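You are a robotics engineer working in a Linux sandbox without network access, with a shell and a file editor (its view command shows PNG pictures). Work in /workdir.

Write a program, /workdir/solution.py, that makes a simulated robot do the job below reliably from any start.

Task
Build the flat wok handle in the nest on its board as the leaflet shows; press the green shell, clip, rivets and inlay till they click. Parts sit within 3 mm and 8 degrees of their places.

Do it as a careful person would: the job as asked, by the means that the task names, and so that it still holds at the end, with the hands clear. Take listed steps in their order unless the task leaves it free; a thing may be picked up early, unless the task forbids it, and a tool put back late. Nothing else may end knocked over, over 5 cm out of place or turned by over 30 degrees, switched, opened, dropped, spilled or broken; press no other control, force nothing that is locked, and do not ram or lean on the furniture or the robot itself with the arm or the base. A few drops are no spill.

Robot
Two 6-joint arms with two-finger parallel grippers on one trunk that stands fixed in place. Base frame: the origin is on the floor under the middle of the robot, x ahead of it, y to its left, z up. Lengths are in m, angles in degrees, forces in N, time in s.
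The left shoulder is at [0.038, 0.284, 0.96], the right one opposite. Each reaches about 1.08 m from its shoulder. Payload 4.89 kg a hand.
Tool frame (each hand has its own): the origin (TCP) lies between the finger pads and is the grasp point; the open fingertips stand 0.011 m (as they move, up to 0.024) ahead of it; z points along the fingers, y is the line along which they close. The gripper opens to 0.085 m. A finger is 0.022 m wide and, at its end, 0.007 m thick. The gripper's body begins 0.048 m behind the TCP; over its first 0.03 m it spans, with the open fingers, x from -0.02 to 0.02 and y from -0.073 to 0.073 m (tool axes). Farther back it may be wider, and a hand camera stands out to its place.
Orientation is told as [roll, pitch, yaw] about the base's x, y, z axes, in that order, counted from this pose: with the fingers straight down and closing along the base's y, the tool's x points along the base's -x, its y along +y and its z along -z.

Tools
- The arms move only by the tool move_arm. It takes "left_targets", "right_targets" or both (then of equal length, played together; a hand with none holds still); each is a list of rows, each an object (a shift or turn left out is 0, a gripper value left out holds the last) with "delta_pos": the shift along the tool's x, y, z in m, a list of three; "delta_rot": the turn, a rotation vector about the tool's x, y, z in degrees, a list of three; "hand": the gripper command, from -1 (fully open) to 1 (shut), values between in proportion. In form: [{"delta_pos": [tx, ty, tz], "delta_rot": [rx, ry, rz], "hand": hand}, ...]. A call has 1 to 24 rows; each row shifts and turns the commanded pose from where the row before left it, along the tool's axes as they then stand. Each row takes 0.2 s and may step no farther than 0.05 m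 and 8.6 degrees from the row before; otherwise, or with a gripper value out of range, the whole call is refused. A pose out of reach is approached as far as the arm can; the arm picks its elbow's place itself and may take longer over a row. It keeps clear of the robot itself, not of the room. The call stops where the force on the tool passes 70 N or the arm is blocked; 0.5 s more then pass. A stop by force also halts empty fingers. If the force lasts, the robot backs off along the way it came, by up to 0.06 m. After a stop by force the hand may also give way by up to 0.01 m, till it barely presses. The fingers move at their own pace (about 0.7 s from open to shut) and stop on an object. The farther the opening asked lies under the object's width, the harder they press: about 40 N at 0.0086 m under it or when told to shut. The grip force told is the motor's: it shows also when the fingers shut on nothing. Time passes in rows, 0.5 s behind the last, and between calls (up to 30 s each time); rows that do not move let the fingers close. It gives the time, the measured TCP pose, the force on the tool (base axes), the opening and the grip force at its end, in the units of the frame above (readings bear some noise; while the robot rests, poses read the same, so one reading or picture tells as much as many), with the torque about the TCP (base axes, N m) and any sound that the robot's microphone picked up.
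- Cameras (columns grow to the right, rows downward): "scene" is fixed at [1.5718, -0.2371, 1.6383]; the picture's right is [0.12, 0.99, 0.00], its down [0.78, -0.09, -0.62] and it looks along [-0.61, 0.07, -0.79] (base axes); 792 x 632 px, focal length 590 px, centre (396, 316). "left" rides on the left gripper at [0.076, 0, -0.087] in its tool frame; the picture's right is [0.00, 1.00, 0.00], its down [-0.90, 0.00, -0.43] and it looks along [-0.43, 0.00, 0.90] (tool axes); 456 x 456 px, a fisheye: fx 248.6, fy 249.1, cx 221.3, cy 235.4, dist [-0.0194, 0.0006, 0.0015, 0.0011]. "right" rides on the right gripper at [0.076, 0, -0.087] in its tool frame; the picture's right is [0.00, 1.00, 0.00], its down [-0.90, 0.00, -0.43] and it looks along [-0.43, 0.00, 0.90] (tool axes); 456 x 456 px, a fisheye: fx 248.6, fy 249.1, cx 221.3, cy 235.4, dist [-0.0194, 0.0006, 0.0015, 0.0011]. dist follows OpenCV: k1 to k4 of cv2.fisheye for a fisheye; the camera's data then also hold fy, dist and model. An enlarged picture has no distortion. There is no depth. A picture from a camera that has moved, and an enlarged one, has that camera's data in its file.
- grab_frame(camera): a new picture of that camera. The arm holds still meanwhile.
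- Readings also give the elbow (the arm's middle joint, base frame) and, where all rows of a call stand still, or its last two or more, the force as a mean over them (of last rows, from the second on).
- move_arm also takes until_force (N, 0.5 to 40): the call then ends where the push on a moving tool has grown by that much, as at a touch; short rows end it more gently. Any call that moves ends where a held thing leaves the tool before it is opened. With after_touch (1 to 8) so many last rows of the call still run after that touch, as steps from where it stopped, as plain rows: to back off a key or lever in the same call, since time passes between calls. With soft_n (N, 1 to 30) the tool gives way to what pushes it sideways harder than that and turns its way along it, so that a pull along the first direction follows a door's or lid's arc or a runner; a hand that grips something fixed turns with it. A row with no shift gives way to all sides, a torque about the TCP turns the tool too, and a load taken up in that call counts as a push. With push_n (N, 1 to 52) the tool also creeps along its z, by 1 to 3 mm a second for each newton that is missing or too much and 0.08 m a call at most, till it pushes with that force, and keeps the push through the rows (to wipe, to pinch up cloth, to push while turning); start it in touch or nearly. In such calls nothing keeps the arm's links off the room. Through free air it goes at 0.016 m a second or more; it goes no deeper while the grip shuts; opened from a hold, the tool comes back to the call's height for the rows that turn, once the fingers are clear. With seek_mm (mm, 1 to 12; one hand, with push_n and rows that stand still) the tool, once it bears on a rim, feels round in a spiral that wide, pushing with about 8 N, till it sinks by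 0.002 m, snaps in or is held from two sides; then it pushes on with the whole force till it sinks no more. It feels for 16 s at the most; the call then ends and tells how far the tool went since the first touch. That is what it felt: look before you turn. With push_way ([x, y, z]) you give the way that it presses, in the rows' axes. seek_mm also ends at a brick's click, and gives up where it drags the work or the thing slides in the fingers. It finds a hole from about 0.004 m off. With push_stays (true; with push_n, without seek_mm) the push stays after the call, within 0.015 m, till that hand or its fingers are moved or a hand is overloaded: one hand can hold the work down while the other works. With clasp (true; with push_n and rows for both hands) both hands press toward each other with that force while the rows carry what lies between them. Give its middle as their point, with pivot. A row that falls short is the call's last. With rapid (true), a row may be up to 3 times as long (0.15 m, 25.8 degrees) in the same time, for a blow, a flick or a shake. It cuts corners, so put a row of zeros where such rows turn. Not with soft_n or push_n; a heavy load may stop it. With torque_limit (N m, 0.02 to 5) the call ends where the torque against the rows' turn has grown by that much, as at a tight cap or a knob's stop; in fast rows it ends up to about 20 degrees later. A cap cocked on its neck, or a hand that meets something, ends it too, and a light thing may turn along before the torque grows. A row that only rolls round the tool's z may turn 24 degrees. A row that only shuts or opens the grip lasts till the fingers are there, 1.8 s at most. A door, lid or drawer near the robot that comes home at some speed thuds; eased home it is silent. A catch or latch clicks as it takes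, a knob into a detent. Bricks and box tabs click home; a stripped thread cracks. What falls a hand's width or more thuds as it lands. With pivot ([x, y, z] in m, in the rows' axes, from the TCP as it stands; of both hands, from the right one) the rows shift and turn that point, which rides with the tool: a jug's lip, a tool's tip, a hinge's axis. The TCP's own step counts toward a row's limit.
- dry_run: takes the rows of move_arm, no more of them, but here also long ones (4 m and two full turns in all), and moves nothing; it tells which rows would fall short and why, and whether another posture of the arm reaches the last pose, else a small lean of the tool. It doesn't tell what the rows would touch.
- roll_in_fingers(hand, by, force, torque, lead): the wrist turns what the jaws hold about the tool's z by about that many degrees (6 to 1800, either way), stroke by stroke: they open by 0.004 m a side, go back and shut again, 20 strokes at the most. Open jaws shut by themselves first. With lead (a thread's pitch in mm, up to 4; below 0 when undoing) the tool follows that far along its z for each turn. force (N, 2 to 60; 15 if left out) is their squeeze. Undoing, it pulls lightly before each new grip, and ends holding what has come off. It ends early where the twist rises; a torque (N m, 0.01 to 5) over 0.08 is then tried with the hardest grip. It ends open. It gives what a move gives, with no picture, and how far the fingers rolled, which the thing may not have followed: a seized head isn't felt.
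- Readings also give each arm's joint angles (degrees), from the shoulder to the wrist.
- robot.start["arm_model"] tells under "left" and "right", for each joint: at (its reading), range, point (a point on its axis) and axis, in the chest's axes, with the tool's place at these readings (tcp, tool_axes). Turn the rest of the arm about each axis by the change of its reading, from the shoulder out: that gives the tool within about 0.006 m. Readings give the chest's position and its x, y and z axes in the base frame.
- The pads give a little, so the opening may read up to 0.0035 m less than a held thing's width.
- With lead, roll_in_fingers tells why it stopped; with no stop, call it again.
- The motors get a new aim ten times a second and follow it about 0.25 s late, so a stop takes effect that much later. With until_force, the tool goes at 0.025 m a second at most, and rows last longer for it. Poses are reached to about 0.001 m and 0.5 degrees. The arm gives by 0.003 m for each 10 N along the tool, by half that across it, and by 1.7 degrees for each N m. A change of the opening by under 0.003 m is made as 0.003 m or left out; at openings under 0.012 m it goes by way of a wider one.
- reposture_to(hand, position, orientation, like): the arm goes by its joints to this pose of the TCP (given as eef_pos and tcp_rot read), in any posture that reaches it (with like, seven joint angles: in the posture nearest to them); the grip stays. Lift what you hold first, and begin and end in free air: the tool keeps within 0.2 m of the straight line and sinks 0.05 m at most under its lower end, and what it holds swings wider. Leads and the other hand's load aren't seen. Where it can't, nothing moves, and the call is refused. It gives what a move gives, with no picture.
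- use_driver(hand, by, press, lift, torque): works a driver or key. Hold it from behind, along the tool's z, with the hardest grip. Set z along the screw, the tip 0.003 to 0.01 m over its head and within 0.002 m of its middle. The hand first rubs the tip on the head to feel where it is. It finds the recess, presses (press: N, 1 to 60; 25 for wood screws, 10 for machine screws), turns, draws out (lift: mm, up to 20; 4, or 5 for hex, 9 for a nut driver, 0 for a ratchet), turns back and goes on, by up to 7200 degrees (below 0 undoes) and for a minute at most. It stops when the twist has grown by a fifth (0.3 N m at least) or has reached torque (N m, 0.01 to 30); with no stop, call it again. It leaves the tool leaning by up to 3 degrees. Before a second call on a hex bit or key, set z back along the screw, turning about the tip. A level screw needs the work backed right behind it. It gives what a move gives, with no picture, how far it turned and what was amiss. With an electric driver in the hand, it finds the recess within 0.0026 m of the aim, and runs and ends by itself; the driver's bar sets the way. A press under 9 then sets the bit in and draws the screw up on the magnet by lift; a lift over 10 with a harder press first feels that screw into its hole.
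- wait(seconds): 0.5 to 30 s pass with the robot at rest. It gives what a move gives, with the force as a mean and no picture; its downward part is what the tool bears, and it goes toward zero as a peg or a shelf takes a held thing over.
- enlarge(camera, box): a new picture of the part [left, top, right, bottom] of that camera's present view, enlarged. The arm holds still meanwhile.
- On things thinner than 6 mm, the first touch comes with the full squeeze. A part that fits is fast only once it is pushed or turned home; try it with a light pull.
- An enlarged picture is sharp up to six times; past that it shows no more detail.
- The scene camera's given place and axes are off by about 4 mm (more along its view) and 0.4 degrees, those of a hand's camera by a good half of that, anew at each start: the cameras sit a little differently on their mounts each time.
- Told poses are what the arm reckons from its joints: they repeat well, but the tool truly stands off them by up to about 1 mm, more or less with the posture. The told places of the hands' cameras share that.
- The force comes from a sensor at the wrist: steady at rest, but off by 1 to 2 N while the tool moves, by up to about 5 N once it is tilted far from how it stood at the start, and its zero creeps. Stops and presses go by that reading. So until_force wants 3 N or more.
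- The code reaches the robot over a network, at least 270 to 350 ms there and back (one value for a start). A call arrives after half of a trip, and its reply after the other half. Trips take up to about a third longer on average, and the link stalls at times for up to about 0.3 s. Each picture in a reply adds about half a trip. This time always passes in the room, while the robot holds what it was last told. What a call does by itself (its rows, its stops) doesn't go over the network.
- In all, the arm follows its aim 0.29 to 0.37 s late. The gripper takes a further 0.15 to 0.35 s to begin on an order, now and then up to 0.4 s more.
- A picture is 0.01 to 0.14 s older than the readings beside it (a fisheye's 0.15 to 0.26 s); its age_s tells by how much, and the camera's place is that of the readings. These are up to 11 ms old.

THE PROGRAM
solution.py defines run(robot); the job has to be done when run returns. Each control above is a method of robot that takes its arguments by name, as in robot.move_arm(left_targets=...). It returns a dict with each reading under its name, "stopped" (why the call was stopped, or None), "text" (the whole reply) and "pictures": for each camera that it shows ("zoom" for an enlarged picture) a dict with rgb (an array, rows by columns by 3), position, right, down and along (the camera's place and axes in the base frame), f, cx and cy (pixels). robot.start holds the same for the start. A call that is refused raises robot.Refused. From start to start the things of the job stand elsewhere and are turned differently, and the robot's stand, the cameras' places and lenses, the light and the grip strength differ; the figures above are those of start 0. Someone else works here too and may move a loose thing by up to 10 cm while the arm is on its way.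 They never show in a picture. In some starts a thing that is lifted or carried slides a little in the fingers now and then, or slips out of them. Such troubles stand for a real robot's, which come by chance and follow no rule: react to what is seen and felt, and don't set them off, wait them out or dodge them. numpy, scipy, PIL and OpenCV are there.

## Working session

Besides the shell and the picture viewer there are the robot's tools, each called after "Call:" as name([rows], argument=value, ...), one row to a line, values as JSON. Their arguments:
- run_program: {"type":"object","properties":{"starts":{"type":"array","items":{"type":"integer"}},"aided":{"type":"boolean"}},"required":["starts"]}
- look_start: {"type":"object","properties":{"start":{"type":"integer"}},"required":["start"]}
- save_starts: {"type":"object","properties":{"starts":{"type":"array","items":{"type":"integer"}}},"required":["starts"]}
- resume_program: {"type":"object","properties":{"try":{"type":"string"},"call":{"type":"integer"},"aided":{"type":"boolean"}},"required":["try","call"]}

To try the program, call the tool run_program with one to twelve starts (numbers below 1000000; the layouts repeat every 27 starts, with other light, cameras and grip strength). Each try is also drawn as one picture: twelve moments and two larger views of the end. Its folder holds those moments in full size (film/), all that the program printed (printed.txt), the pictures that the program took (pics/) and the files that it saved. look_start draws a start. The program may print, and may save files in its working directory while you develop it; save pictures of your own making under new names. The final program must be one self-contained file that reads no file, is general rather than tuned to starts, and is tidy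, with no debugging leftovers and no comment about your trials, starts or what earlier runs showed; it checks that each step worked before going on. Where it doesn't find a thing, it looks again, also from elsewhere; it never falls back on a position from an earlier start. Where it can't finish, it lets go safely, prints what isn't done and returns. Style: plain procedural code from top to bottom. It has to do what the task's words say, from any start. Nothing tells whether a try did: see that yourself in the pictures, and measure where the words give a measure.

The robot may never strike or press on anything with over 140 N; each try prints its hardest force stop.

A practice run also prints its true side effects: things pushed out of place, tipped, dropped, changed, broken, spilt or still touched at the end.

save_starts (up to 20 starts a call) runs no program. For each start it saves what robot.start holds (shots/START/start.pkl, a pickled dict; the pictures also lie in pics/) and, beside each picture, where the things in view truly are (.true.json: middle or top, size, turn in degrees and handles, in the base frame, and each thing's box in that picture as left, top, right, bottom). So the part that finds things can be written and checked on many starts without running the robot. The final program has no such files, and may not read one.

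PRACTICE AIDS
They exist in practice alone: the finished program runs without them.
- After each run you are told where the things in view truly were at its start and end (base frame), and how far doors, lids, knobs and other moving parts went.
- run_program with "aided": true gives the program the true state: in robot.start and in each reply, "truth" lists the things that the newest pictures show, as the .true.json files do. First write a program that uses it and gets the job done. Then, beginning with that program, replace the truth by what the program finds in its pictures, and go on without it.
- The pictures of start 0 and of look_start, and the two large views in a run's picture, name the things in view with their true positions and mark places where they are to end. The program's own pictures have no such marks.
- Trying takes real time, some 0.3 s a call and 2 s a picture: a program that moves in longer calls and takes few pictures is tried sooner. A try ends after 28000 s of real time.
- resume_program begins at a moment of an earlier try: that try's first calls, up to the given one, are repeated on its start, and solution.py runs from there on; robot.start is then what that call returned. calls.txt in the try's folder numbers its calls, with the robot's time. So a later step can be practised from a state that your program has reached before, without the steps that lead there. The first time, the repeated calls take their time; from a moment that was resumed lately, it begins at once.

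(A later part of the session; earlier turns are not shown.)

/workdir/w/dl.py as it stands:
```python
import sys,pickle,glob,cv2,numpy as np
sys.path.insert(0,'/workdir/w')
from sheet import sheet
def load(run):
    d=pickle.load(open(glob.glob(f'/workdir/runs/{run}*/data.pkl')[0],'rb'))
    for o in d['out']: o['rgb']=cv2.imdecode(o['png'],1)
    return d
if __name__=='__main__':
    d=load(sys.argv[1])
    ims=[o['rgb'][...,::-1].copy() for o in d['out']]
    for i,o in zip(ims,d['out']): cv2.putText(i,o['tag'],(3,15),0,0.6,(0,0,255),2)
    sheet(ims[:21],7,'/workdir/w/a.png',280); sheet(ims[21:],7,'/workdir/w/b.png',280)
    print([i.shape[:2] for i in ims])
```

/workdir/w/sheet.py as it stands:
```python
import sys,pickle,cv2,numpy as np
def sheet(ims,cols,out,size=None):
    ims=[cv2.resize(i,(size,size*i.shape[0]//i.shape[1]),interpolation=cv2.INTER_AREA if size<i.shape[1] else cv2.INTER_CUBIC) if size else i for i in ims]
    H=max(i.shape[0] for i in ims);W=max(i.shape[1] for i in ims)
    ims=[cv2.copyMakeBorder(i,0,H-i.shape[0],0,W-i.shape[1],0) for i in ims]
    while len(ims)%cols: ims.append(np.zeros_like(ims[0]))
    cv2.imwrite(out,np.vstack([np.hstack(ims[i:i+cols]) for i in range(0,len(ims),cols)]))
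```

Call:
run_program(starts=[29,31,32,33,34,35,37,40,42,45,49,51], aided=true)

```text
start 29: the program ran to its end; ended at 140 s after 85 calls; force stops 0; side effects: none; picture: runs/010_start29/film.png
truly, at the start (base frame, m): bracket tang middle [0.817, -0.022, 0.772], turned 84.0 degrees; white heat block middle [0.61, 0.125, 0.765], turned 176.0 degrees; balance block middle [0.612, -0.06, 0.762], turned -37.0 degrees; brass hole liner middle [0.634, 0.029, 0.769], turned 91.0 degrees; green upper shell middle [0.926, -0.119, 0.767], turned -48.0 degrees; steel neck clip middle [0.687, 0.113, 0.764], turned -126.0 degrees; black push rivet middle [0.884, -0.141, 0.765], turned 170.0 degrees; black push rivet middle [0.603, 0.202, 0.755], turned 176.0 degrees; red grip inlay middle [0.573, 0.049, 0.771], turned -45.0 degrees; speckled wok middle [0.876, 0.308, 0.794], turned -29.0 degrees; screwdriver middle [0.859, 0.332, 0.773], turned 51.0 degrees; wok handle middle [0.673, 0.447, 0.759], turned -39.0 degrees; handle parts board middle [0.746, -0.025, 0.759], turned -45.0 degrees; black lower shell middle [0.803, -0.145, 0.766], turned -45.0 degrees; patterned rag middle [0.957, 0.147, 0.752], its own corners [[0.919, 0.09, 0.755], [0.898, 0.12, 0.753], [0.992, 0.202, 0.753], [1.014, 0.172, 0.755]], 41% lying open
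truly, at the end (base frame, m): bracket tang middle [0.817, -0.022, 0.772], turned 84.0 degrees; white heat block middle [0.61, 0.125, 0.765], turned 176.0 degrees; balance block middle [0.612, -0.06, 0.762], turned -37.0 degrees; brass hole liner middle [0.634, 0.029, 0.769], turned 91.0 degrees; green upper shell middle [0.926, -0.119, 0.767], turned -48.0 degrees; steel neck clip middle [0.687, 0.113, 0.764], turned -126.0 degrees; black push rivet middle [0.884, -0.141, 0.765], turned 170.0 degrees; black push rivet middle [0.603, 0.202, 0.755], turned 176.0 degrees; red grip inlay middle [0.573, 0.049, 0.771], turned -45.0 degrees; black lower shell middle [0.803, -0.145, 0.766], turned -45.0 degrees; handle parts board middle [0.746, -0.025, 0.759], turned -45.0 degrees; eye bolt middle [1.015, 0.018, 0.791], turned -45.0 degrees; eye bolt middle [1.044, 0.0, 0.796], turned -45.0 degrees; eye bolt middle [1.08, -0.034, 0.77], turned -45.0 degrees; eye bolt middle [1.069, 0.002, 0.77], turned -45.0 degrees; tie rod end cap middle [1.091, 0.001, 0.794], slid to -0.0 (shut 0.0, open 0.08)
truly, parts that move: tie rod end cap slides from 0 (shut) to 80 (open) mm: -0 at the start, -0 to -0 on the way, -0 at the end
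real 187.06416606903076 pics 43 78.20334792137146 moves 34 94.80085182189941 128.20000000000002

start 31: the program ran to its end; ended at 146 s after 85 calls; force stops 0; side effects: none; picture: runs/010_start31/film.png
truly, at the start (base frame, m): bracket tang middle [0.75, 0.064, 0.772], turned -45.0 degrees; white heat block middle [0.626, -0.049, 0.765], turned 72.0 degrees; balance block middle [0.92, -0.025, 0.763], turned 3.0 degrees; brass hole liner middle [0.737, 0.135, 0.769], turned -86.0 degrees; green upper shell middle [0.877, -0.07, 0.767], turned -45.0 degrees; steel neck clip middle [0.588, 0.099, 0.764], turned 78.0 degrees; black push rivet middle [0.702, 0.104, 0.765], turned -142.0 degrees; black push rivet middle [0.499, 0.165, 0.755], turned -94.0 degrees; red grip inlay middle [0.573, 0.05, 0.771], turned -45.0 degrees; wok handle middle [0.673, 0.447, 0.759], turned -39.0 degrees; speckled wok middle [0.876, 0.308, 0.794], turned -29.0 degrees; black lower shell middle [0.803, -0.145, 0.766], turned -45.0 degrees; screwdriver middle [0.858, 0.332, 0.773], turned 51.0 degrees; handle parts board middle [0.746, -0.024, 0.759], turned -45.0 degrees
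truly, at the end (base frame, m): bracket tang middle [0.75, 0.064, 0.772], turned -45.0 degrees; white heat block middle [0.626, -0.049, 0.765], turned 72.0 degrees; balance block middle [0.92, -0.025, 0.763], turned 3.0 degrees; brass hole liner middle [0.737, 0.135, 0.769], turned -86.0 degrees; green upper shell middle [0.877, -0.07, 0.767], turned -45.0 degrees; steel neck clip middle [0.588, 0.099, 0.764], turned 78.0 degrees; black push rivet middle [0.702, 0.104, 0.765], turned -142.0 degrees; black push rivet middle [0.499, 0.165, 0.755], turned -94.0 degrees; red grip inlay middle [0.573, 0.05, 0.771], turned -45.0 degrees; black lower shell middle [0.803, -0.145, 0.766], turned -45.0 degrees; eye bolt middle [1.015, 0.018, 0.791], turned -45.0 degrees; eye bolt middle [1.044, 0.001, 0.796], turned -45.0 degrees; eye bolt middle [1.018, 0.045, 0.77], turned -45.0 degrees; eye bolt middle [1.08, -0.034, 0.77], turned -45.0 degrees; handle parts board middle [0.746, -0.024, 0.759], turned -45.0 degrees; tie rod end cap middle [1.091, 0.001, 0.794], slid to -0.0 (shut 0.0, open 0.08)
truly, parts that move: tie rod end cap slides from 0 (shut) to 80 (open) mm: -0 at the start, -0 to -0 on the way, -0 at the end
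real 215.16588616371155 pics 43 93.11042046546936 moves 34 105.35428428649902 132.8

start 32: the program ran to its end; ended at 149 s after 85 calls; force stops 0; side effects: none; picture: runs/010_start32/film.png
truly, at the start (base frame, m): bracket tang middle [0.72, -0.001, 0.772], turned 31.0 degrees; white heat block middle [0.559, 0.019, 0.761], turned -113.0 degrees; balance block middle [0.617, 0.063, 0.765], turned 162.0 degrees; brass hole liner middle [0.907, -0.075, 0.769], turned -46.0 degrees; green upper shell middle [0.993, -0.209, 0.767], turned 125.0 degrees; steel neck clip middle [0.834, -0.079, 0.764], turned -77.0 degrees; black push rivet middle [0.896, -0.045, 0.765], turned 46.0 degrees; black push rivet middle [0.737, -0.142, 0.765], turned 82.0 degrees; red grip inlay middle [0.643, -0.021, 0.771], turned -45.0 degrees; wok handle middle [0.744, 0.376, 0.759], turned -39.0 degrees; speckled wok middle [0.947, 0.237, 0.794], turned -29.0 degrees; ring-handled wok middle [0.706, 0.587, 0.825], turned -23.0 degrees; speckled riveted wok middle [0.722, 0.577, 0.806], turned -21.0 degrees; screwdriver middle [0.929, 0.261, 0.773], turned 51.0 degrees; black lower shell middle [0.873, -0.216, 0.766], turned -45.0 degrees; handle parts board middle [0.817, -0.095, 0.759], turned -45.0 degrees
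truly, at the end (base frame, m): bracket tang middle [0.72, -0.001, 0.772], turned 31.0 degrees; white heat block middle [0.559, 0.019, 0.761], turned -113.0 degrees; balance block middle [0.617, 0.063, 0.765], turned 162.0 degrees; brass hole liner middle [0.907, -0.075, 0.769], turned -46.0 degrees; green upper shell middle [0.993, -0.209, 0.767], turned 125.0 degrees; steel neck clip middle [0.834, -0.079, 0.764], turned -77.0 degrees; black push rivet middle [0.896, -0.045, 0.765], turned 46.0 degrees; black push rivet middle [0.737, -0.142, 0.765], turned 82.0 degrees; red grip inlay middle [0.643, -0.021, 0.771], turned -45.0 degrees; black lower shell middle [0.873, -0.216, 0.766], turned -45.0 degrees; eye bolt middle [1.086, -0.053, 0.791], turned -45.0 degrees; eye bolt middle [1.115, -0.07, 0.796], turned -45.0 degrees; handle parts board middle [0.817, -0.095, 0.759], turned -45.0 degrees; eye bolt middle [1.15, -0.105, 0.77], turned -45.0 degrees; eye bolt middle [1.14, -0.069, 0.77], turned -45.0 degrees; eye bolt middle [1.089, -0.026, 0.77], turned -45.0 degrees
truly, parts that move: tie rod end cap slides from 0 (shut) to 80 (open) mm: -0 at the start, -0 to -0 on the way, -0 at the end
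real 203.15651655197144 pics 43 88.74686598777771 moves 34 98.86237716674805 135.3

start 33: the program ran to its end; ended at 140 s after 85 calls; force stops 0; side effects: none; picture: runs/010_start33/film.png
truly, at the start (base frame, m): bracket tang middle [0.789, 0.092, 0.772], turned 53.0 degrees; white heat block middle [0.485, 0.143, 0.761], turned -72.0 degrees; balance block middle [0.701, -0.047, 0.766], turned 117.0 degrees; brass hole liner middle [0.705, 0.19, 0.769], turned 27.0 degrees; green upper shell middle [0.877, 0.0, 0.767], turned -45.0 degrees; steel neck clip middle [0.626, 0.246, 0.764], turned 39.0 degrees; black push rivet middle [0.672, 0.247, 0.765], turned -14.0 degrees; black push rivet middle [0.873, 0.062, 0.765], turned 78.0 degrees; red grip inlay middle [0.573, 0.12, 0.771], turned -45.0 degrees; black lower shell middle [0.803, -0.074, 0.766], turned -45.0 degrees; handle parts board middle [0.746, 0.046, 0.759], turned -45.0 degrees
truly, at the end (base frame, m): bracket tang middle [0.789, 0.092, 0.772], turned 53.0 degrees; white heat block middle [0.485, 0.143, 0.761], turned -72.0 degrees; balance block middle [0.701, -0.047, 0.766], turned 117.0 degrees; brass hole liner middle [0.705, 0.19, 0.769], turned 27.0 degrees; green upper shell middle [0.877, 0.0, 0.767], turned -45.0 degrees; steel neck clip middle [0.626, 0.246, 0.764], turned 39.0 degrees; black push rivet middle [0.672, 0.247, 0.765], turned -14.0 degrees; black push rivet middle [0.873, 0.062, 0.765], turned 78.0 degrees; red grip inlay middle [0.573, 0.12, 0.771], turned -45.0 degrees; black lower shell middle [0.803, -0.074, 0.766], turned -45.0 degrees; handle parts board middle [0.746, 0.046, 0.759], turned -45.0 degrees; eye bolt middle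 [1.015, 0.089, 0.791], turned -45.0 degrees; eye bolt middle [1.044, 0.071, 0.796], turned -45.0 degrees; patterned rag middle [0.957, 0.218, 0.752], its own corners [[0.919, 0.161, 0.755], [0.898, 0.191, 0.753], [0.992, 0.272, 0.753], [1.014, 0.243, 0.755]], 41% lying open; handle tie rod middle [1.111, 0.091, 0.794], turned -46.0 degrees; thin round grip middle [1.075, 0.148, 0.791], turned -45.0 degrees
truly, parts that move: tie rod end cap slides from 0 (shut) to 80 (open) mm: -0 at the start, -0 to -0 on the way, -0 at the end
real 189.18681502342224 pics 43 77.49778890609741 moves 34 97.34780597686768 129.29999999999998

start 34: the program ran to its end; ended at 147 s after 85 calls; force stops 0; side effects: none; picture: runs/010_start34/film.png
truly, at the start (base frame, m): bracket tang middle [0.79, 0.008, 0.772], turned -56.0 degrees; white heat block middle [0.72, 0.201, 0.765], turned -59.0 degrees; balance block middle [0.654, 0.181, 0.762], turned -135.0 degrees; brass hole liner middle [0.871, -0.06, 0.769], turned -17.0 degrees; green upper shell middle [0.948, -0.07, 0.767], turned -45.0 degrees; steel neck clip middle [0.884, 0.043, 0.764], turned 8.0 degrees; black push rivet middle [0.762, -0.036, 0.765], turned 125.0 degrees; black push rivet middle [0.689, 0.064, 0.765], turned 88.0 degrees; red grip inlay middle [0.643, 0.05, 0.771], turned -45.0 degrees; wok handle middle [0.744, 0.447, 0.759], turned -39.0 degrees; black lower shell middle [0.873, -0.145, 0.766], turned -45.0 degrees; ring-handled wok middle [0.706, 0.658, 0.825], turned -23.0 degrees; speckled wok middle [0.947, 0.308, 0.794], turned -29.0 degrees; speckled riveted wok middle [0.722, 0.648, 0.806], turned -21.0 degrees; screwdriver middle [0.929, 0.332, 0.773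], turned 51.0 degrees; handle parts board middle [0.817, -0.024, 0.759], turned -45.0 degrees
truly, at the end (base frame, m): bracket tang middle [0.79, 0.008, 0.772], turned -56.0 degrees; white heat block middle [0.72, 0.201, 0.765], turned -59.0 degrees; balance block middle [0.654, 0.181, 0.762], turned -135.0 degrees; brass hole liner middle [0.871, -0.06, 0.769], turned -17.0 degrees; green upper shell middle [0.948, -0.07, 0.767], turned -45.0 degrees; steel neck clip middle [0.884, 0.043, 0.764], turned 8.0 degrees; black push rivet middle [0.762, -0.036, 0.765], turned 125.0 degrees; black push rivet middle [0.689, 0.064, 0.765], turned 88.0 degrees; red grip inlay middle [0.643, 0.05, 0.771], turned -45.0 degrees; eye bolt middle [1.086, 0.018, 0.791], turned -45.0 degrees; black lower shell middle [0.873, -0.145, 0.766], turned -45.0 degrees; eye bolt middle [1.115, 0.001, 0.796], turned -45.0 degrees; handle parts board middle [0.817, -0.024, 0.759], turned -45.0 degrees; eye bolt middle [1.089, 0.045, 0.77], turned -45.0 degrees; eye bolt middle [1.14, 0.003, 0.77], turned -45.0 degrees; eye bolt middle [1.15, -0.034, 0.77], turned -45.0 degrees
truly, parts that move: tie rod end cap slides from 0 (shut) to 80 (open) mm: -0 at the start, -0 to -0 on the way, -0 at the end
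real 203.84103512763977 pics 43 87.57846093177795 moves 34 100.72620987892151 135.0

start 35: the program ran to its end; ended at 140 s after 85 calls; force stops 0; side effects: none; picture: runs/010_start35/film.png
truly, at the start (base frame, m): bracket tang middle [0.715, 0.074, 0.772], turned 139.0 degrees; white heat block middle [0.677, -0.103, 0.765], turned -2.0 degrees; balance block middle [0.643, 0.054, 0.766], turned -120.0 degrees; brass hole liner middle [0.784, -0.039, 0.769], turned 70.0 degrees; green upper shell middle [0.877, -0.071, 0.767], turned -45.0 degrees; steel neck clip middle [0.902, -0.168, 0.764], turned 55.0 degrees; black push rivet middle [0.506, 0.115, 0.755], turned 116.0 degrees; black push rivet middle [0.683, 0.037, 0.765], turned 146.0 degrees; red grip inlay middle [0.573, 0.049, 0.771], turned -45.0 degrees; black lower shell middle [0.803, -0.145, 0.766], turned -45.0 degrees; wok handle middle [0.673, 0.447, 0.759], turned -39.0 degrees; handle parts board middle [0.746, -0.025, 0.759], turned -45.0 degrees; speckled wok middle [0.876, 0.308, 0.794], turned -29.0 degrees; ring-handled wok middle [0.636, 0.658, 0.825], turned -23.0 degrees; screwdriver middle [0.859, 0.332, 0.773], turned 51.0 degrees; flat handle leaflet middle [1.101, -0.372, 0.883], turned -42.0 degrees
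truly, at the end (base frame, m): bracket tang middle [0.715, 0.074, 0.772], turned 139.0 degrees; white heat block middle [0.677, -0.103, 0.765], turned -2.0 degrees; balance block middle [0.643, 0.054, 0.766], turned -120.0 degrees; brass hole liner middle [0.784, -0.039, 0.769], turned 70.0 degrees; green upper shell middle [0.877, -0.071, 0.767], turned -45.0 degrees; steel neck clip middle [0.902, -0.168, 0.764], turned 55.0 degrees; black push rivet middle [0.506, 0.115, 0.755], turned 116.0 degrees; black push rivet middle [0.683, 0.037, 0.765], turned 146.0 degrees; red grip inlay middle [0.573, 0.049, 0.771], turned -45.0 degrees; black lower shell middle [0.803, -0.145, 0.766], turned -45.0 degrees; handle parts board middle [0.746, -0.025, 0.759], turned -45.0 degrees; eye bolt middle [1.015, 0.018, 0.791], turned -45.0 degrees; eye bolt middle [1.044, 0.0, 0.796], turned -45.0 degrees; eye bolt middle [1.069, 0.002, 0.77], turned -45.0 degrees; tie rod end cap middle [1.091, 0.001, 0.794], slid to -0.0 (shut 0.0, open 0.08); handle tie rod middle [1.111, 0.02, 0.794], turned -46.0 degrees
truly, parts that move: tie rod end cap slides from 0 (shut) to 80 (open) mm: -0 at the start, -0 to -0 on the way, -0 at the end
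real 189.0361328125 pics 43 78.77867078781128 moves 34 96.6263267993927 128.29999999999998

start 37: the program ran to its end; ended at 145 s after 85 calls; force stops 0; side effects: none; picture: runs/010_start37/film.png
truly, at the start (base frame, m): bracket tang middle [0.643, -0.007, 0.772], turned -57.0 degrees; white heat block middle [0.688, 0.162, 0.765], turned -134.0 degrees; balance block middle [0.64, 0.221, 0.766], turned 34.0 degrees; brass hole liner middle [0.585, 0.031, 0.76], turned -165.0 degrees; green upper shell middle [0.825, 0.054, 0.767], turned -28.0 degrees; steel neck clip middle [0.541, 0.185, 0.764], turned 110.0 degrees; black push rivet middle [0.683, 0.241, 0.765], turned 113.0 degrees; black push rivet middle [0.709, 0.019, 0.765], turned -104.0 degrees; red grip inlay middle [0.573, 0.12, 0.771], turned -45.0 degrees; wok handle middle [0.673, 0.518, 0.759], turned -39.0 degrees; speckled wok middle [0.876, 0.378, 0.794], turned -29.0 degrees; black lower shell middle [0.803, -0.074, 0.766], turned -45.0 degrees; handle parts board middle [0.746, 0.046, 0.759], turned -45.0 degrees; screwdriver middle [0.859, 0.403, 0.773], turned 51.0 degrees
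truly, at the end (base frame, m): bracket tang middle [0.643, -0.007, 0.772], turned -57.0 degrees; white heat block middle [0.688, 0.162, 0.765], turned -134.0 degrees; balance block middle [0.64, 0.221, 0.766], turned 34.0 degrees; brass hole liner middle [0.585, 0.031, 0.76], turned -165.0 degrees; green upper shell middle [0.825, 0.054, 0.767], turned -28.0 degrees; steel neck clip middle [0.541, 0.185, 0.764], turned 110.0 degrees; black push rivet middle [0.683, 0.241, 0.765], turned 113.0 degrees; black push rivet middle [0.709, 0.019, 0.765], turned -104.0 degrees; red grip inlay middle [0.573, 0.12, 0.771], turned -45.0 degrees; black lower shell middle [0.803, -0.074, 0.766], turned -45.0 degrees; handle parts board middle [0.746, 0.046, 0.759], turned -45.0 degrees; eye bolt middle [1.015, 0.089, 0.791], turned -45.0 degrees; eye bolt middle [1.044, 0.071, 0.796], turned -45.0 degrees; patterned rag middle [0.957, 0.218, 0.752], its own corners [[0.919, 0.161, 0.755], [0.898, 0.191, 0.753], [0.992, 0.272, 0.753], [1.014, 0.243, 0.755]], 41% lying open; tie rod end cap middle [1.091, 0.072, 0.794], slid to -0.0 (shut 0.0, open 0.08); handle tie rod middle [1.111, 0.091, 0.794], turned -46.0 degrees
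truly, parts that move: tie rod end cap slides from 0 (shut) to 80 (open) mm: -0 at the start, -0 to -0 on the way, -0 at the end
real 205.01501846313477 pics 43 87.24018406867981 moves 34 102.27284622192383 133.5

start 40: the program ran to its end; ended at 142 s after 85 calls; force stops 0; side effects: none; picture: runs/010_start40/film.png
truly, at the start (base frame, m): bracket tang middle [0.799, -0.06, 0.772], turned -172.0 degrees; white heat block middle [0.68, 0.045, 0.765], turned 58.0 degrees; balance block middle [0.786, 0.036, 0.766], turned 78.0 degrees; brass hole liner middle [0.892, -0.048, 0.769], turned -28.0 degrees; green upper shell middle [0.953, -0.185, 0.767], turned 123.0 degrees; steel neck clip middle [0.629, 0.077, 0.762], turned 117.0 degrees; black push rivet middle [0.586, 0.001, 0.765], turned 107.0 degrees; black push rivet middle [0.975, -0.106, 0.765], turned -85.0 degrees; red grip inlay middle [0.643, -0.021, 0.771], turned -45.0 degrees; wok handle middle [0.744, 0.377, 0.759], turned -39.0 degrees
truly, at the end (base frame, m): bracket tang middle [0.799, -0.06, 0.772], turned -172.0 degrees; white heat block middle [0.68, 0.045, 0.765], turned 58.0 degrees; balance block middle [0.786, 0.036, 0.766], turned 78.0 degrees; brass hole liner middle [0.892, -0.048, 0.769], turned -28.0 degrees; green upper shell middle [0.953, -0.185, 0.767], turned 123.0 degrees; steel neck clip middle [0.629, 0.077, 0.762], turned 117.0 degrees; black push rivet middle [0.586, 0.001, 0.765], turned 107.0 degrees; black push rivet middle [0.975, -0.106, 0.765], turned -85.0 degrees; red grip inlay middle [0.643, -0.021, 0.771], turned -45.0 degrees; black lower shell middle [0.873, -0.215, 0.766], turned -45.0 degrees; eye bolt middle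 [1.086, -0.052, 0.791], turned -45.0 degrees; eye bolt middle [1.115, -0.07, 0.796], turned -45.0 degrees; eye bolt middle [1.089, -0.026, 0.77], turned -45.0 degrees; eye bolt middle [1.14, -0.068, 0.77], turned -45.0 degrees; handle parts board middle [0.817, -0.095, 0.759], turned -45.0 degrees; tie rod end cap middle [1.162, -0.069, 0.794], slid to -0.0 (shut 0.0, open 0.08)
truly, parts that move: tie rod end cap slides from 0 (shut) to 80 (open) mm: -0 at the start, -0 to -0 on the way, -0 at the end
real 201.504784822464 pics 43 85.81268095970154 moves 34 100.57891988754272 130.9

start 42: the program ran to its end; ended at 147 s after 85 calls; force stops 0; side effects: none; picture: runs/010_start42/film.png
truly, at the start (base frame, m): bracket tang middle [0.65, 0.098, 0.772], turned 109.0 degrees; white heat block middle [0.786, 0.062, 0.765], turned 180.0 degrees; balance block middle [0.495, 0.17, 0.762], turned 6.0 degrees; brass hole liner middle [0.827, -0.112, 0.769], turned -133.0 degrees; green upper shell middle [0.9, -0.09, 0.767], turned -47.0 degrees; steel neck clip middle [0.593, 0.24, 0.764], turned 141.0 degrees; black push rivet middle [0.71, 0.036, 0.765], turned -96.0 degrees; black push rivet middle [0.5, 0.039, 0.755], turned 70.0 degrees; red grip inlay middle [0.537, 0.085, 0.771], turned -45.0 degrees; black lower shell middle [0.767, -0.11, 0.766], turned -45.0 degrees; wok handle middle [0.638, 0.482, 0.759], turned -39.0 degrees; speckled wok middle [0.841, 0.343, 0.794], turned -29.0 degrees; screwdriver middle [0.823, 0.367, 0.773], turned 51.0 degrees; handle parts board middle [0.711, 0.011, 0.759], turned -45.0 degrees; ring-handled wok middle [0.6, 0.693, 0.825], turned -23.0 degrees; speckled riveted wok middle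 [0.616, 0.683, 0.806], turned -21.0 degrees
truly, at the end (base frame, m): bracket tang middle [0.65, 0.098, 0.772], turned 109.0 degrees; white heat block middle [0.786, 0.062, 0.765], turned 180.0 degrees; balance block middle [0.495, 0.17, 0.762], turned 6.0 degrees; brass hole liner middle [0.827, -0.112, 0.769], turned -133.0 degrees; green upper shell middle [0.9, -0.09, 0.767], turned -47.0 degrees; steel neck clip middle [0.593, 0.24, 0.764], turned 141.0 degrees; black push rivet middle [0.71, 0.036, 0.765], turned -96.0 degrees; black push rivet middle [0.5, 0.039, 0.755], turned 70.0 degrees; red grip inlay middle [0.537, 0.085, 0.771], turned -45.0 degrees; black lower shell middle [0.767, -0.11, 0.766], turned -45.0 degrees; eye bolt middle [0.98, 0.053, 0.791], turned -45.0 degrees; eye bolt middle [1.009, 0.036, 0.796], turned -45.0 degrees; handle parts board middle [0.711, 0.011, 0.759], turned -45.0 degrees; tie rod end cap middle [1.056, 0.036, 0.794], slid to -0.0 (shut 0.0, open 0.08); handle tie rod middle [1.075, 0.055, 0.794], turned -46.0 degrees; thin round grip middle [1.039, 0.113, 0.791], turned -45.0 degrees
truly, parts that move: tie rod end cap slides from 0 (shut) to 80 (open) mm: -0 at the start, -0 to -0 on the way, -0 at the end
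real 208.08929777145386 pics 43 86.30580949783325 moves 34 105.33896660804749 134.7

start 45: the program ran to its end; ended at 149 s after 85 calls; force stops 0; side effects: none; picture: runs/010_start45/film.png
truly, at the start (base frame, m): bracket tang middle [0.769, 0.047, 0.772], turned 170.0 degrees; white heat block middle [0.734, 0.118, 0.765], turned 43.0 degrees; balance block middle [0.686, -0.117, 0.766], turned -133.0 degrees; brass hole liner middle [0.828, -0.078, 0.769], turned 118.0 degrees; green upper shell middle [0.92, -0.142, 0.767], turned 134.0 degrees; steel neck clip middle [0.763, -0.167, 0.764], turned -57.0 degrees; black push rivet middle [0.967, -0.11, 0.765], turned -161.0 degrees; black push rivet middle [0.691, -0.012, 0.765], turned 118.0 degrees; red grip inlay middle [0.643, -0.021, 0.771], turned -45.0 degrees; nut middle [0.77, 0.32, 0.752], turned 59.0 degrees; wok handle middle [0.744, 0.377, 0.759], turned -39.0 degrees
truly, at the end (base frame, m): bracket tang middle [0.769, 0.047, 0.772], turned 170.0 degrees; white heat block middle [0.734, 0.118, 0.765], turned 43.0 degrees; balance block middle [0.686, -0.117, 0.766], turned -133.0 degrees; brass hole liner middle [0.828, -0.078, 0.769], turned 118.0 degrees; green upper shell middle [0.92, -0.142, 0.767], turned 134.0 degrees; steel neck clip middle [0.763, -0.167, 0.764], turned -57.0 degrees; black push rivet middle [0.967, -0.11, 0.765], turned -161.0 degrees; black push rivet middle [0.691, -0.012, 0.765], turned 118.0 degrees; red grip inlay middle [0.643, -0.021, 0.771], turned -45.0 degrees; black lower shell middle [0.873, -0.215, 0.766], turned -45.0 degrees; handle parts board middle [0.817, -0.095, 0.759], turned -45.0 degrees; eye bolt middle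 [1.086, -0.052, 0.791], turned -45.0 degrees; eye bolt middle [1.115, -0.07, 0.796], turned -45.0 degrees; patterned rag middle [1.027, 0.077, 0.752], its own corners [[0.989, 0.02, 0.755], [0.969, 0.049, 0.753], [1.063, 0.131, 0.753], [1.084, 0.102, 0.755]], 41% lying open; tie rod end cap middle [1.162, -0.069, 0.794], slid to -0.0 (shut 0.0, open 0.08); handle tie rod middle [1.181, -0.05, 0.794], turned -46.0 degrees
truly, parts that move: tie rod end cap slides from 0 (shut) to 80 (open) mm: -0 at the start, -0 to -0 on the way, -0 at the end
real 200.81501150131226 pics 43 82.54675531387329 moves 34 103.75338625907898 136.60000000000002

start 49: the program ran to its end; ended at 149 s after 85 calls; force stops 0; side effects: none; picture: runs/010_start49/film.png
truly, at the start (base frame, m): bracket tang middle [0.813, 0.09, 0.772], turned -27.0 degrees; white heat block middle [0.716, 0.165, 0.765], turned -48.0 degrees; balance block middle [0.623, 0.172, 0.766], turned 37.0 degrees; brass hole liner middle [0.718, -0.081, 0.769], turned -131.0 degrees; green upper shell middle [0.923, -0.098, 0.767], turned 134.0 degrees; steel neck clip middle [0.659, -0.042, 0.76], turned -153.0 degrees; black push rivet middle [0.583, 0.026, 0.755], turned -114.0 degrees; black push rivet middle [0.707, 0.038, 0.765], turned 98.0 degrees; red grip inlay middle [0.608, 0.085, 0.771], turned -45.0 degrees; screw middle [0.771, 0.403, 0.818], turned 61.0 degrees; screw middle [0.785, 0.415, 0.806], turned 70.0 degrees; screw middle [0.788, 0.432, 0.818], turned 60.0 degrees; wok handle middle [0.708, 0.482, 0.759], turned -39.0 degrees; speckled wok middle [0.911, 0.343, 0.794], turned -29.0 degrees; handle parts board middle [0.781, 0.011, 0.759], turned -45.0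 degrees; screwdriver middle [0.894, 0.367, 0.773], turned 51.0 degrees
truly, at the end (base frame, m): bracket tang middle [0.813, 0.09, 0.772], turned -27.0 degrees; white heat block middle [0.716, 0.165, 0.765], turned -48.0 degrees; balance block middle [0.623, 0.172, 0.766], turned 37.0 degrees; brass hole liner middle [0.718, -0.081, 0.769], turned -131.0 degrees; green upper shell middle [0.923, -0.098, 0.767], turned 134.0 degrees; steel neck clip middle [0.659, -0.042, 0.76], turned -153.0 degrees; black push rivet middle [0.583, 0.026, 0.755], turned -114.0 degrees; black push rivet middle [0.707, 0.038, 0.765], turned 98.0 degrees; red grip inlay middle [0.608, 0.085, 0.771], turned -45.0 degrees; black lower shell middle [0.838, -0.11, 0.766], turned -45.0 degrees; eye bolt middle [1.05, 0.053, 0.791], turned -45.0 degrees; eye bolt middle [1.079, 0.036, 0.796], turned -45.0 degrees; handle parts board middle [0.781, 0.011, 0.759], turned -45.0 degrees; eye bolt middle [1.053, 0.08, 0.77], turned -45.0 degrees; eye bolt middle [1.104, 0.037, 0.77], turned -45.0 degrees; tie rod end cap middle [1.127, 0.036, 0.794], slid to -0.0 (shut 0.0, open 0.08)
truly, parts that move: tie rod end cap slides from 0 (shut) to 80 (open) mm: -0 at the start, -0 to -0 on the way, -0 at the end
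real 194.74068522453308 pics 43 81.69457507133484 moves 34 98.6670434474945 137.4

start 51: the program ran to its end; ended at 149 s after 85 calls; force stops 0; side effects: none; picture: runs/010_start51/film.png
truly, at the start (base frame, m): bracket tang middle [0.714, 0.099, 0.772], turned -45.0 degrees; white heat block middle [0.707, 0.001, 0.765], turned 15.0 degrees; balance block middle [0.612, 0.093, 0.766], turned -155.0 degrees; brass hole liner middle [0.841, -0.111, 0.769], turned 131.0 degrees; green upper shell middle [0.892, -0.088, 0.767], turned -53.0 degrees; steel neck clip middle [0.538, 0.007, 0.755], turned 3.0 degrees; black push rivet middle [0.659, 0.134, 0.765], turned -14.0 degrees; black push rivet middle [0.773, -0.051, 0.765], turned 93.0 degrees; red grip inlay middle [0.537, 0.085, 0.771], turned -45.0 degrees; speckled wok middle [0.841, 0.343, 0.794], turned -29.0 degrees; screwdriver middle [0.823, 0.367, 0.773], turned 51.0 degrees; wok handle middle [0.638, 0.482, 0.759], turned -39.0 degrees; black lower shell middle [0.767, -0.11, 0.766], turned -45.0 degrees; patterned rag middle [0.921, 0.183, 0.752], its own corners [[0.883, 0.126, 0.755], [0.863, 0.155, 0.753], [0.957, 0.237, 0.753], [0.978, 0.207, 0.755]], 41% lying open; handle parts board middle [0.711, 0.011, 0.759], turned -45.0 degrees; clear screw tub middle [1.018, 0.241, 0.78], turned -45.0 degrees
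truly, at the end (base frame, m): bracket tang middle [0.714, 0.099, 0.772], turned -45.0 degrees; white heat block middle [0.707, 0.001, 0.765], turned 15.0 degrees; balance block middle [0.612, 0.093, 0.766], turned -155.0 degrees; brass hole liner middle [0.841, -0.111, 0.769], turned 131.0 degrees; green upper shell middle [0.892, -0.088, 0.767], turned -53.0 degrees; steel neck clip middle [0.538, 0.007, 0.755], turned 3.0 degrees; black push rivet middle [0.659, 0.134, 0.765], turned -14.0 degrees; black push rivet middle [0.773, -0.051, 0.765], turned 93.0 degrees; red grip inlay middle [0.537, 0.085, 0.771], turned -45.0 degrees; black lower shell middle [0.767, -0.11, 0.766], turned -45.0 degrees; handle parts board middle [0.711, 0.011, 0.759], turned -45.0 degrees; eye bolt middle [0.98, 0.053, 0.791], turned -45.0 degrees; eye bolt middle [1.009, 0.036, 0.796], turned -45.0 degrees; eye bolt middle [1.034, 0.037, 0.77], turned -45.0 degrees; tie rod end cap middle [1.056, 0.036, 0.794], slid to -0.0 (shut 0.0, open 0.08); handle tie rod middle [1.075, 0.055, 0.794], turned -46.0 degrees
truly, parts that move: tie rod end cap slides from 0 (shut) to 80 (open) mm: -0 at the start, -0 to -0 on the way, -0 at the end
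real 212.2051808834076 pics 43 89.73808360099792 moves 34 105.69087505340576 135.60000000000002
```

```bash
cd /workdir; python - <<'E'
import sys; sys.path.insert(0,'/workdir/w')
from dl import *
ims=[]
for r in sorted(glob.glob('runs/0[01][09]_start*/data.pkl')):
    d=load(r.split('/')[1]); i=d['out'][0]['rgb'][...,::-1].copy(); cv2.putText(i,r.split('/')[1],(3,15),0,0.6,(0,0,255),2); ims.append(i)
sheet(ims,6,'w/a.png',330)
E
```

```text
(no output)
```

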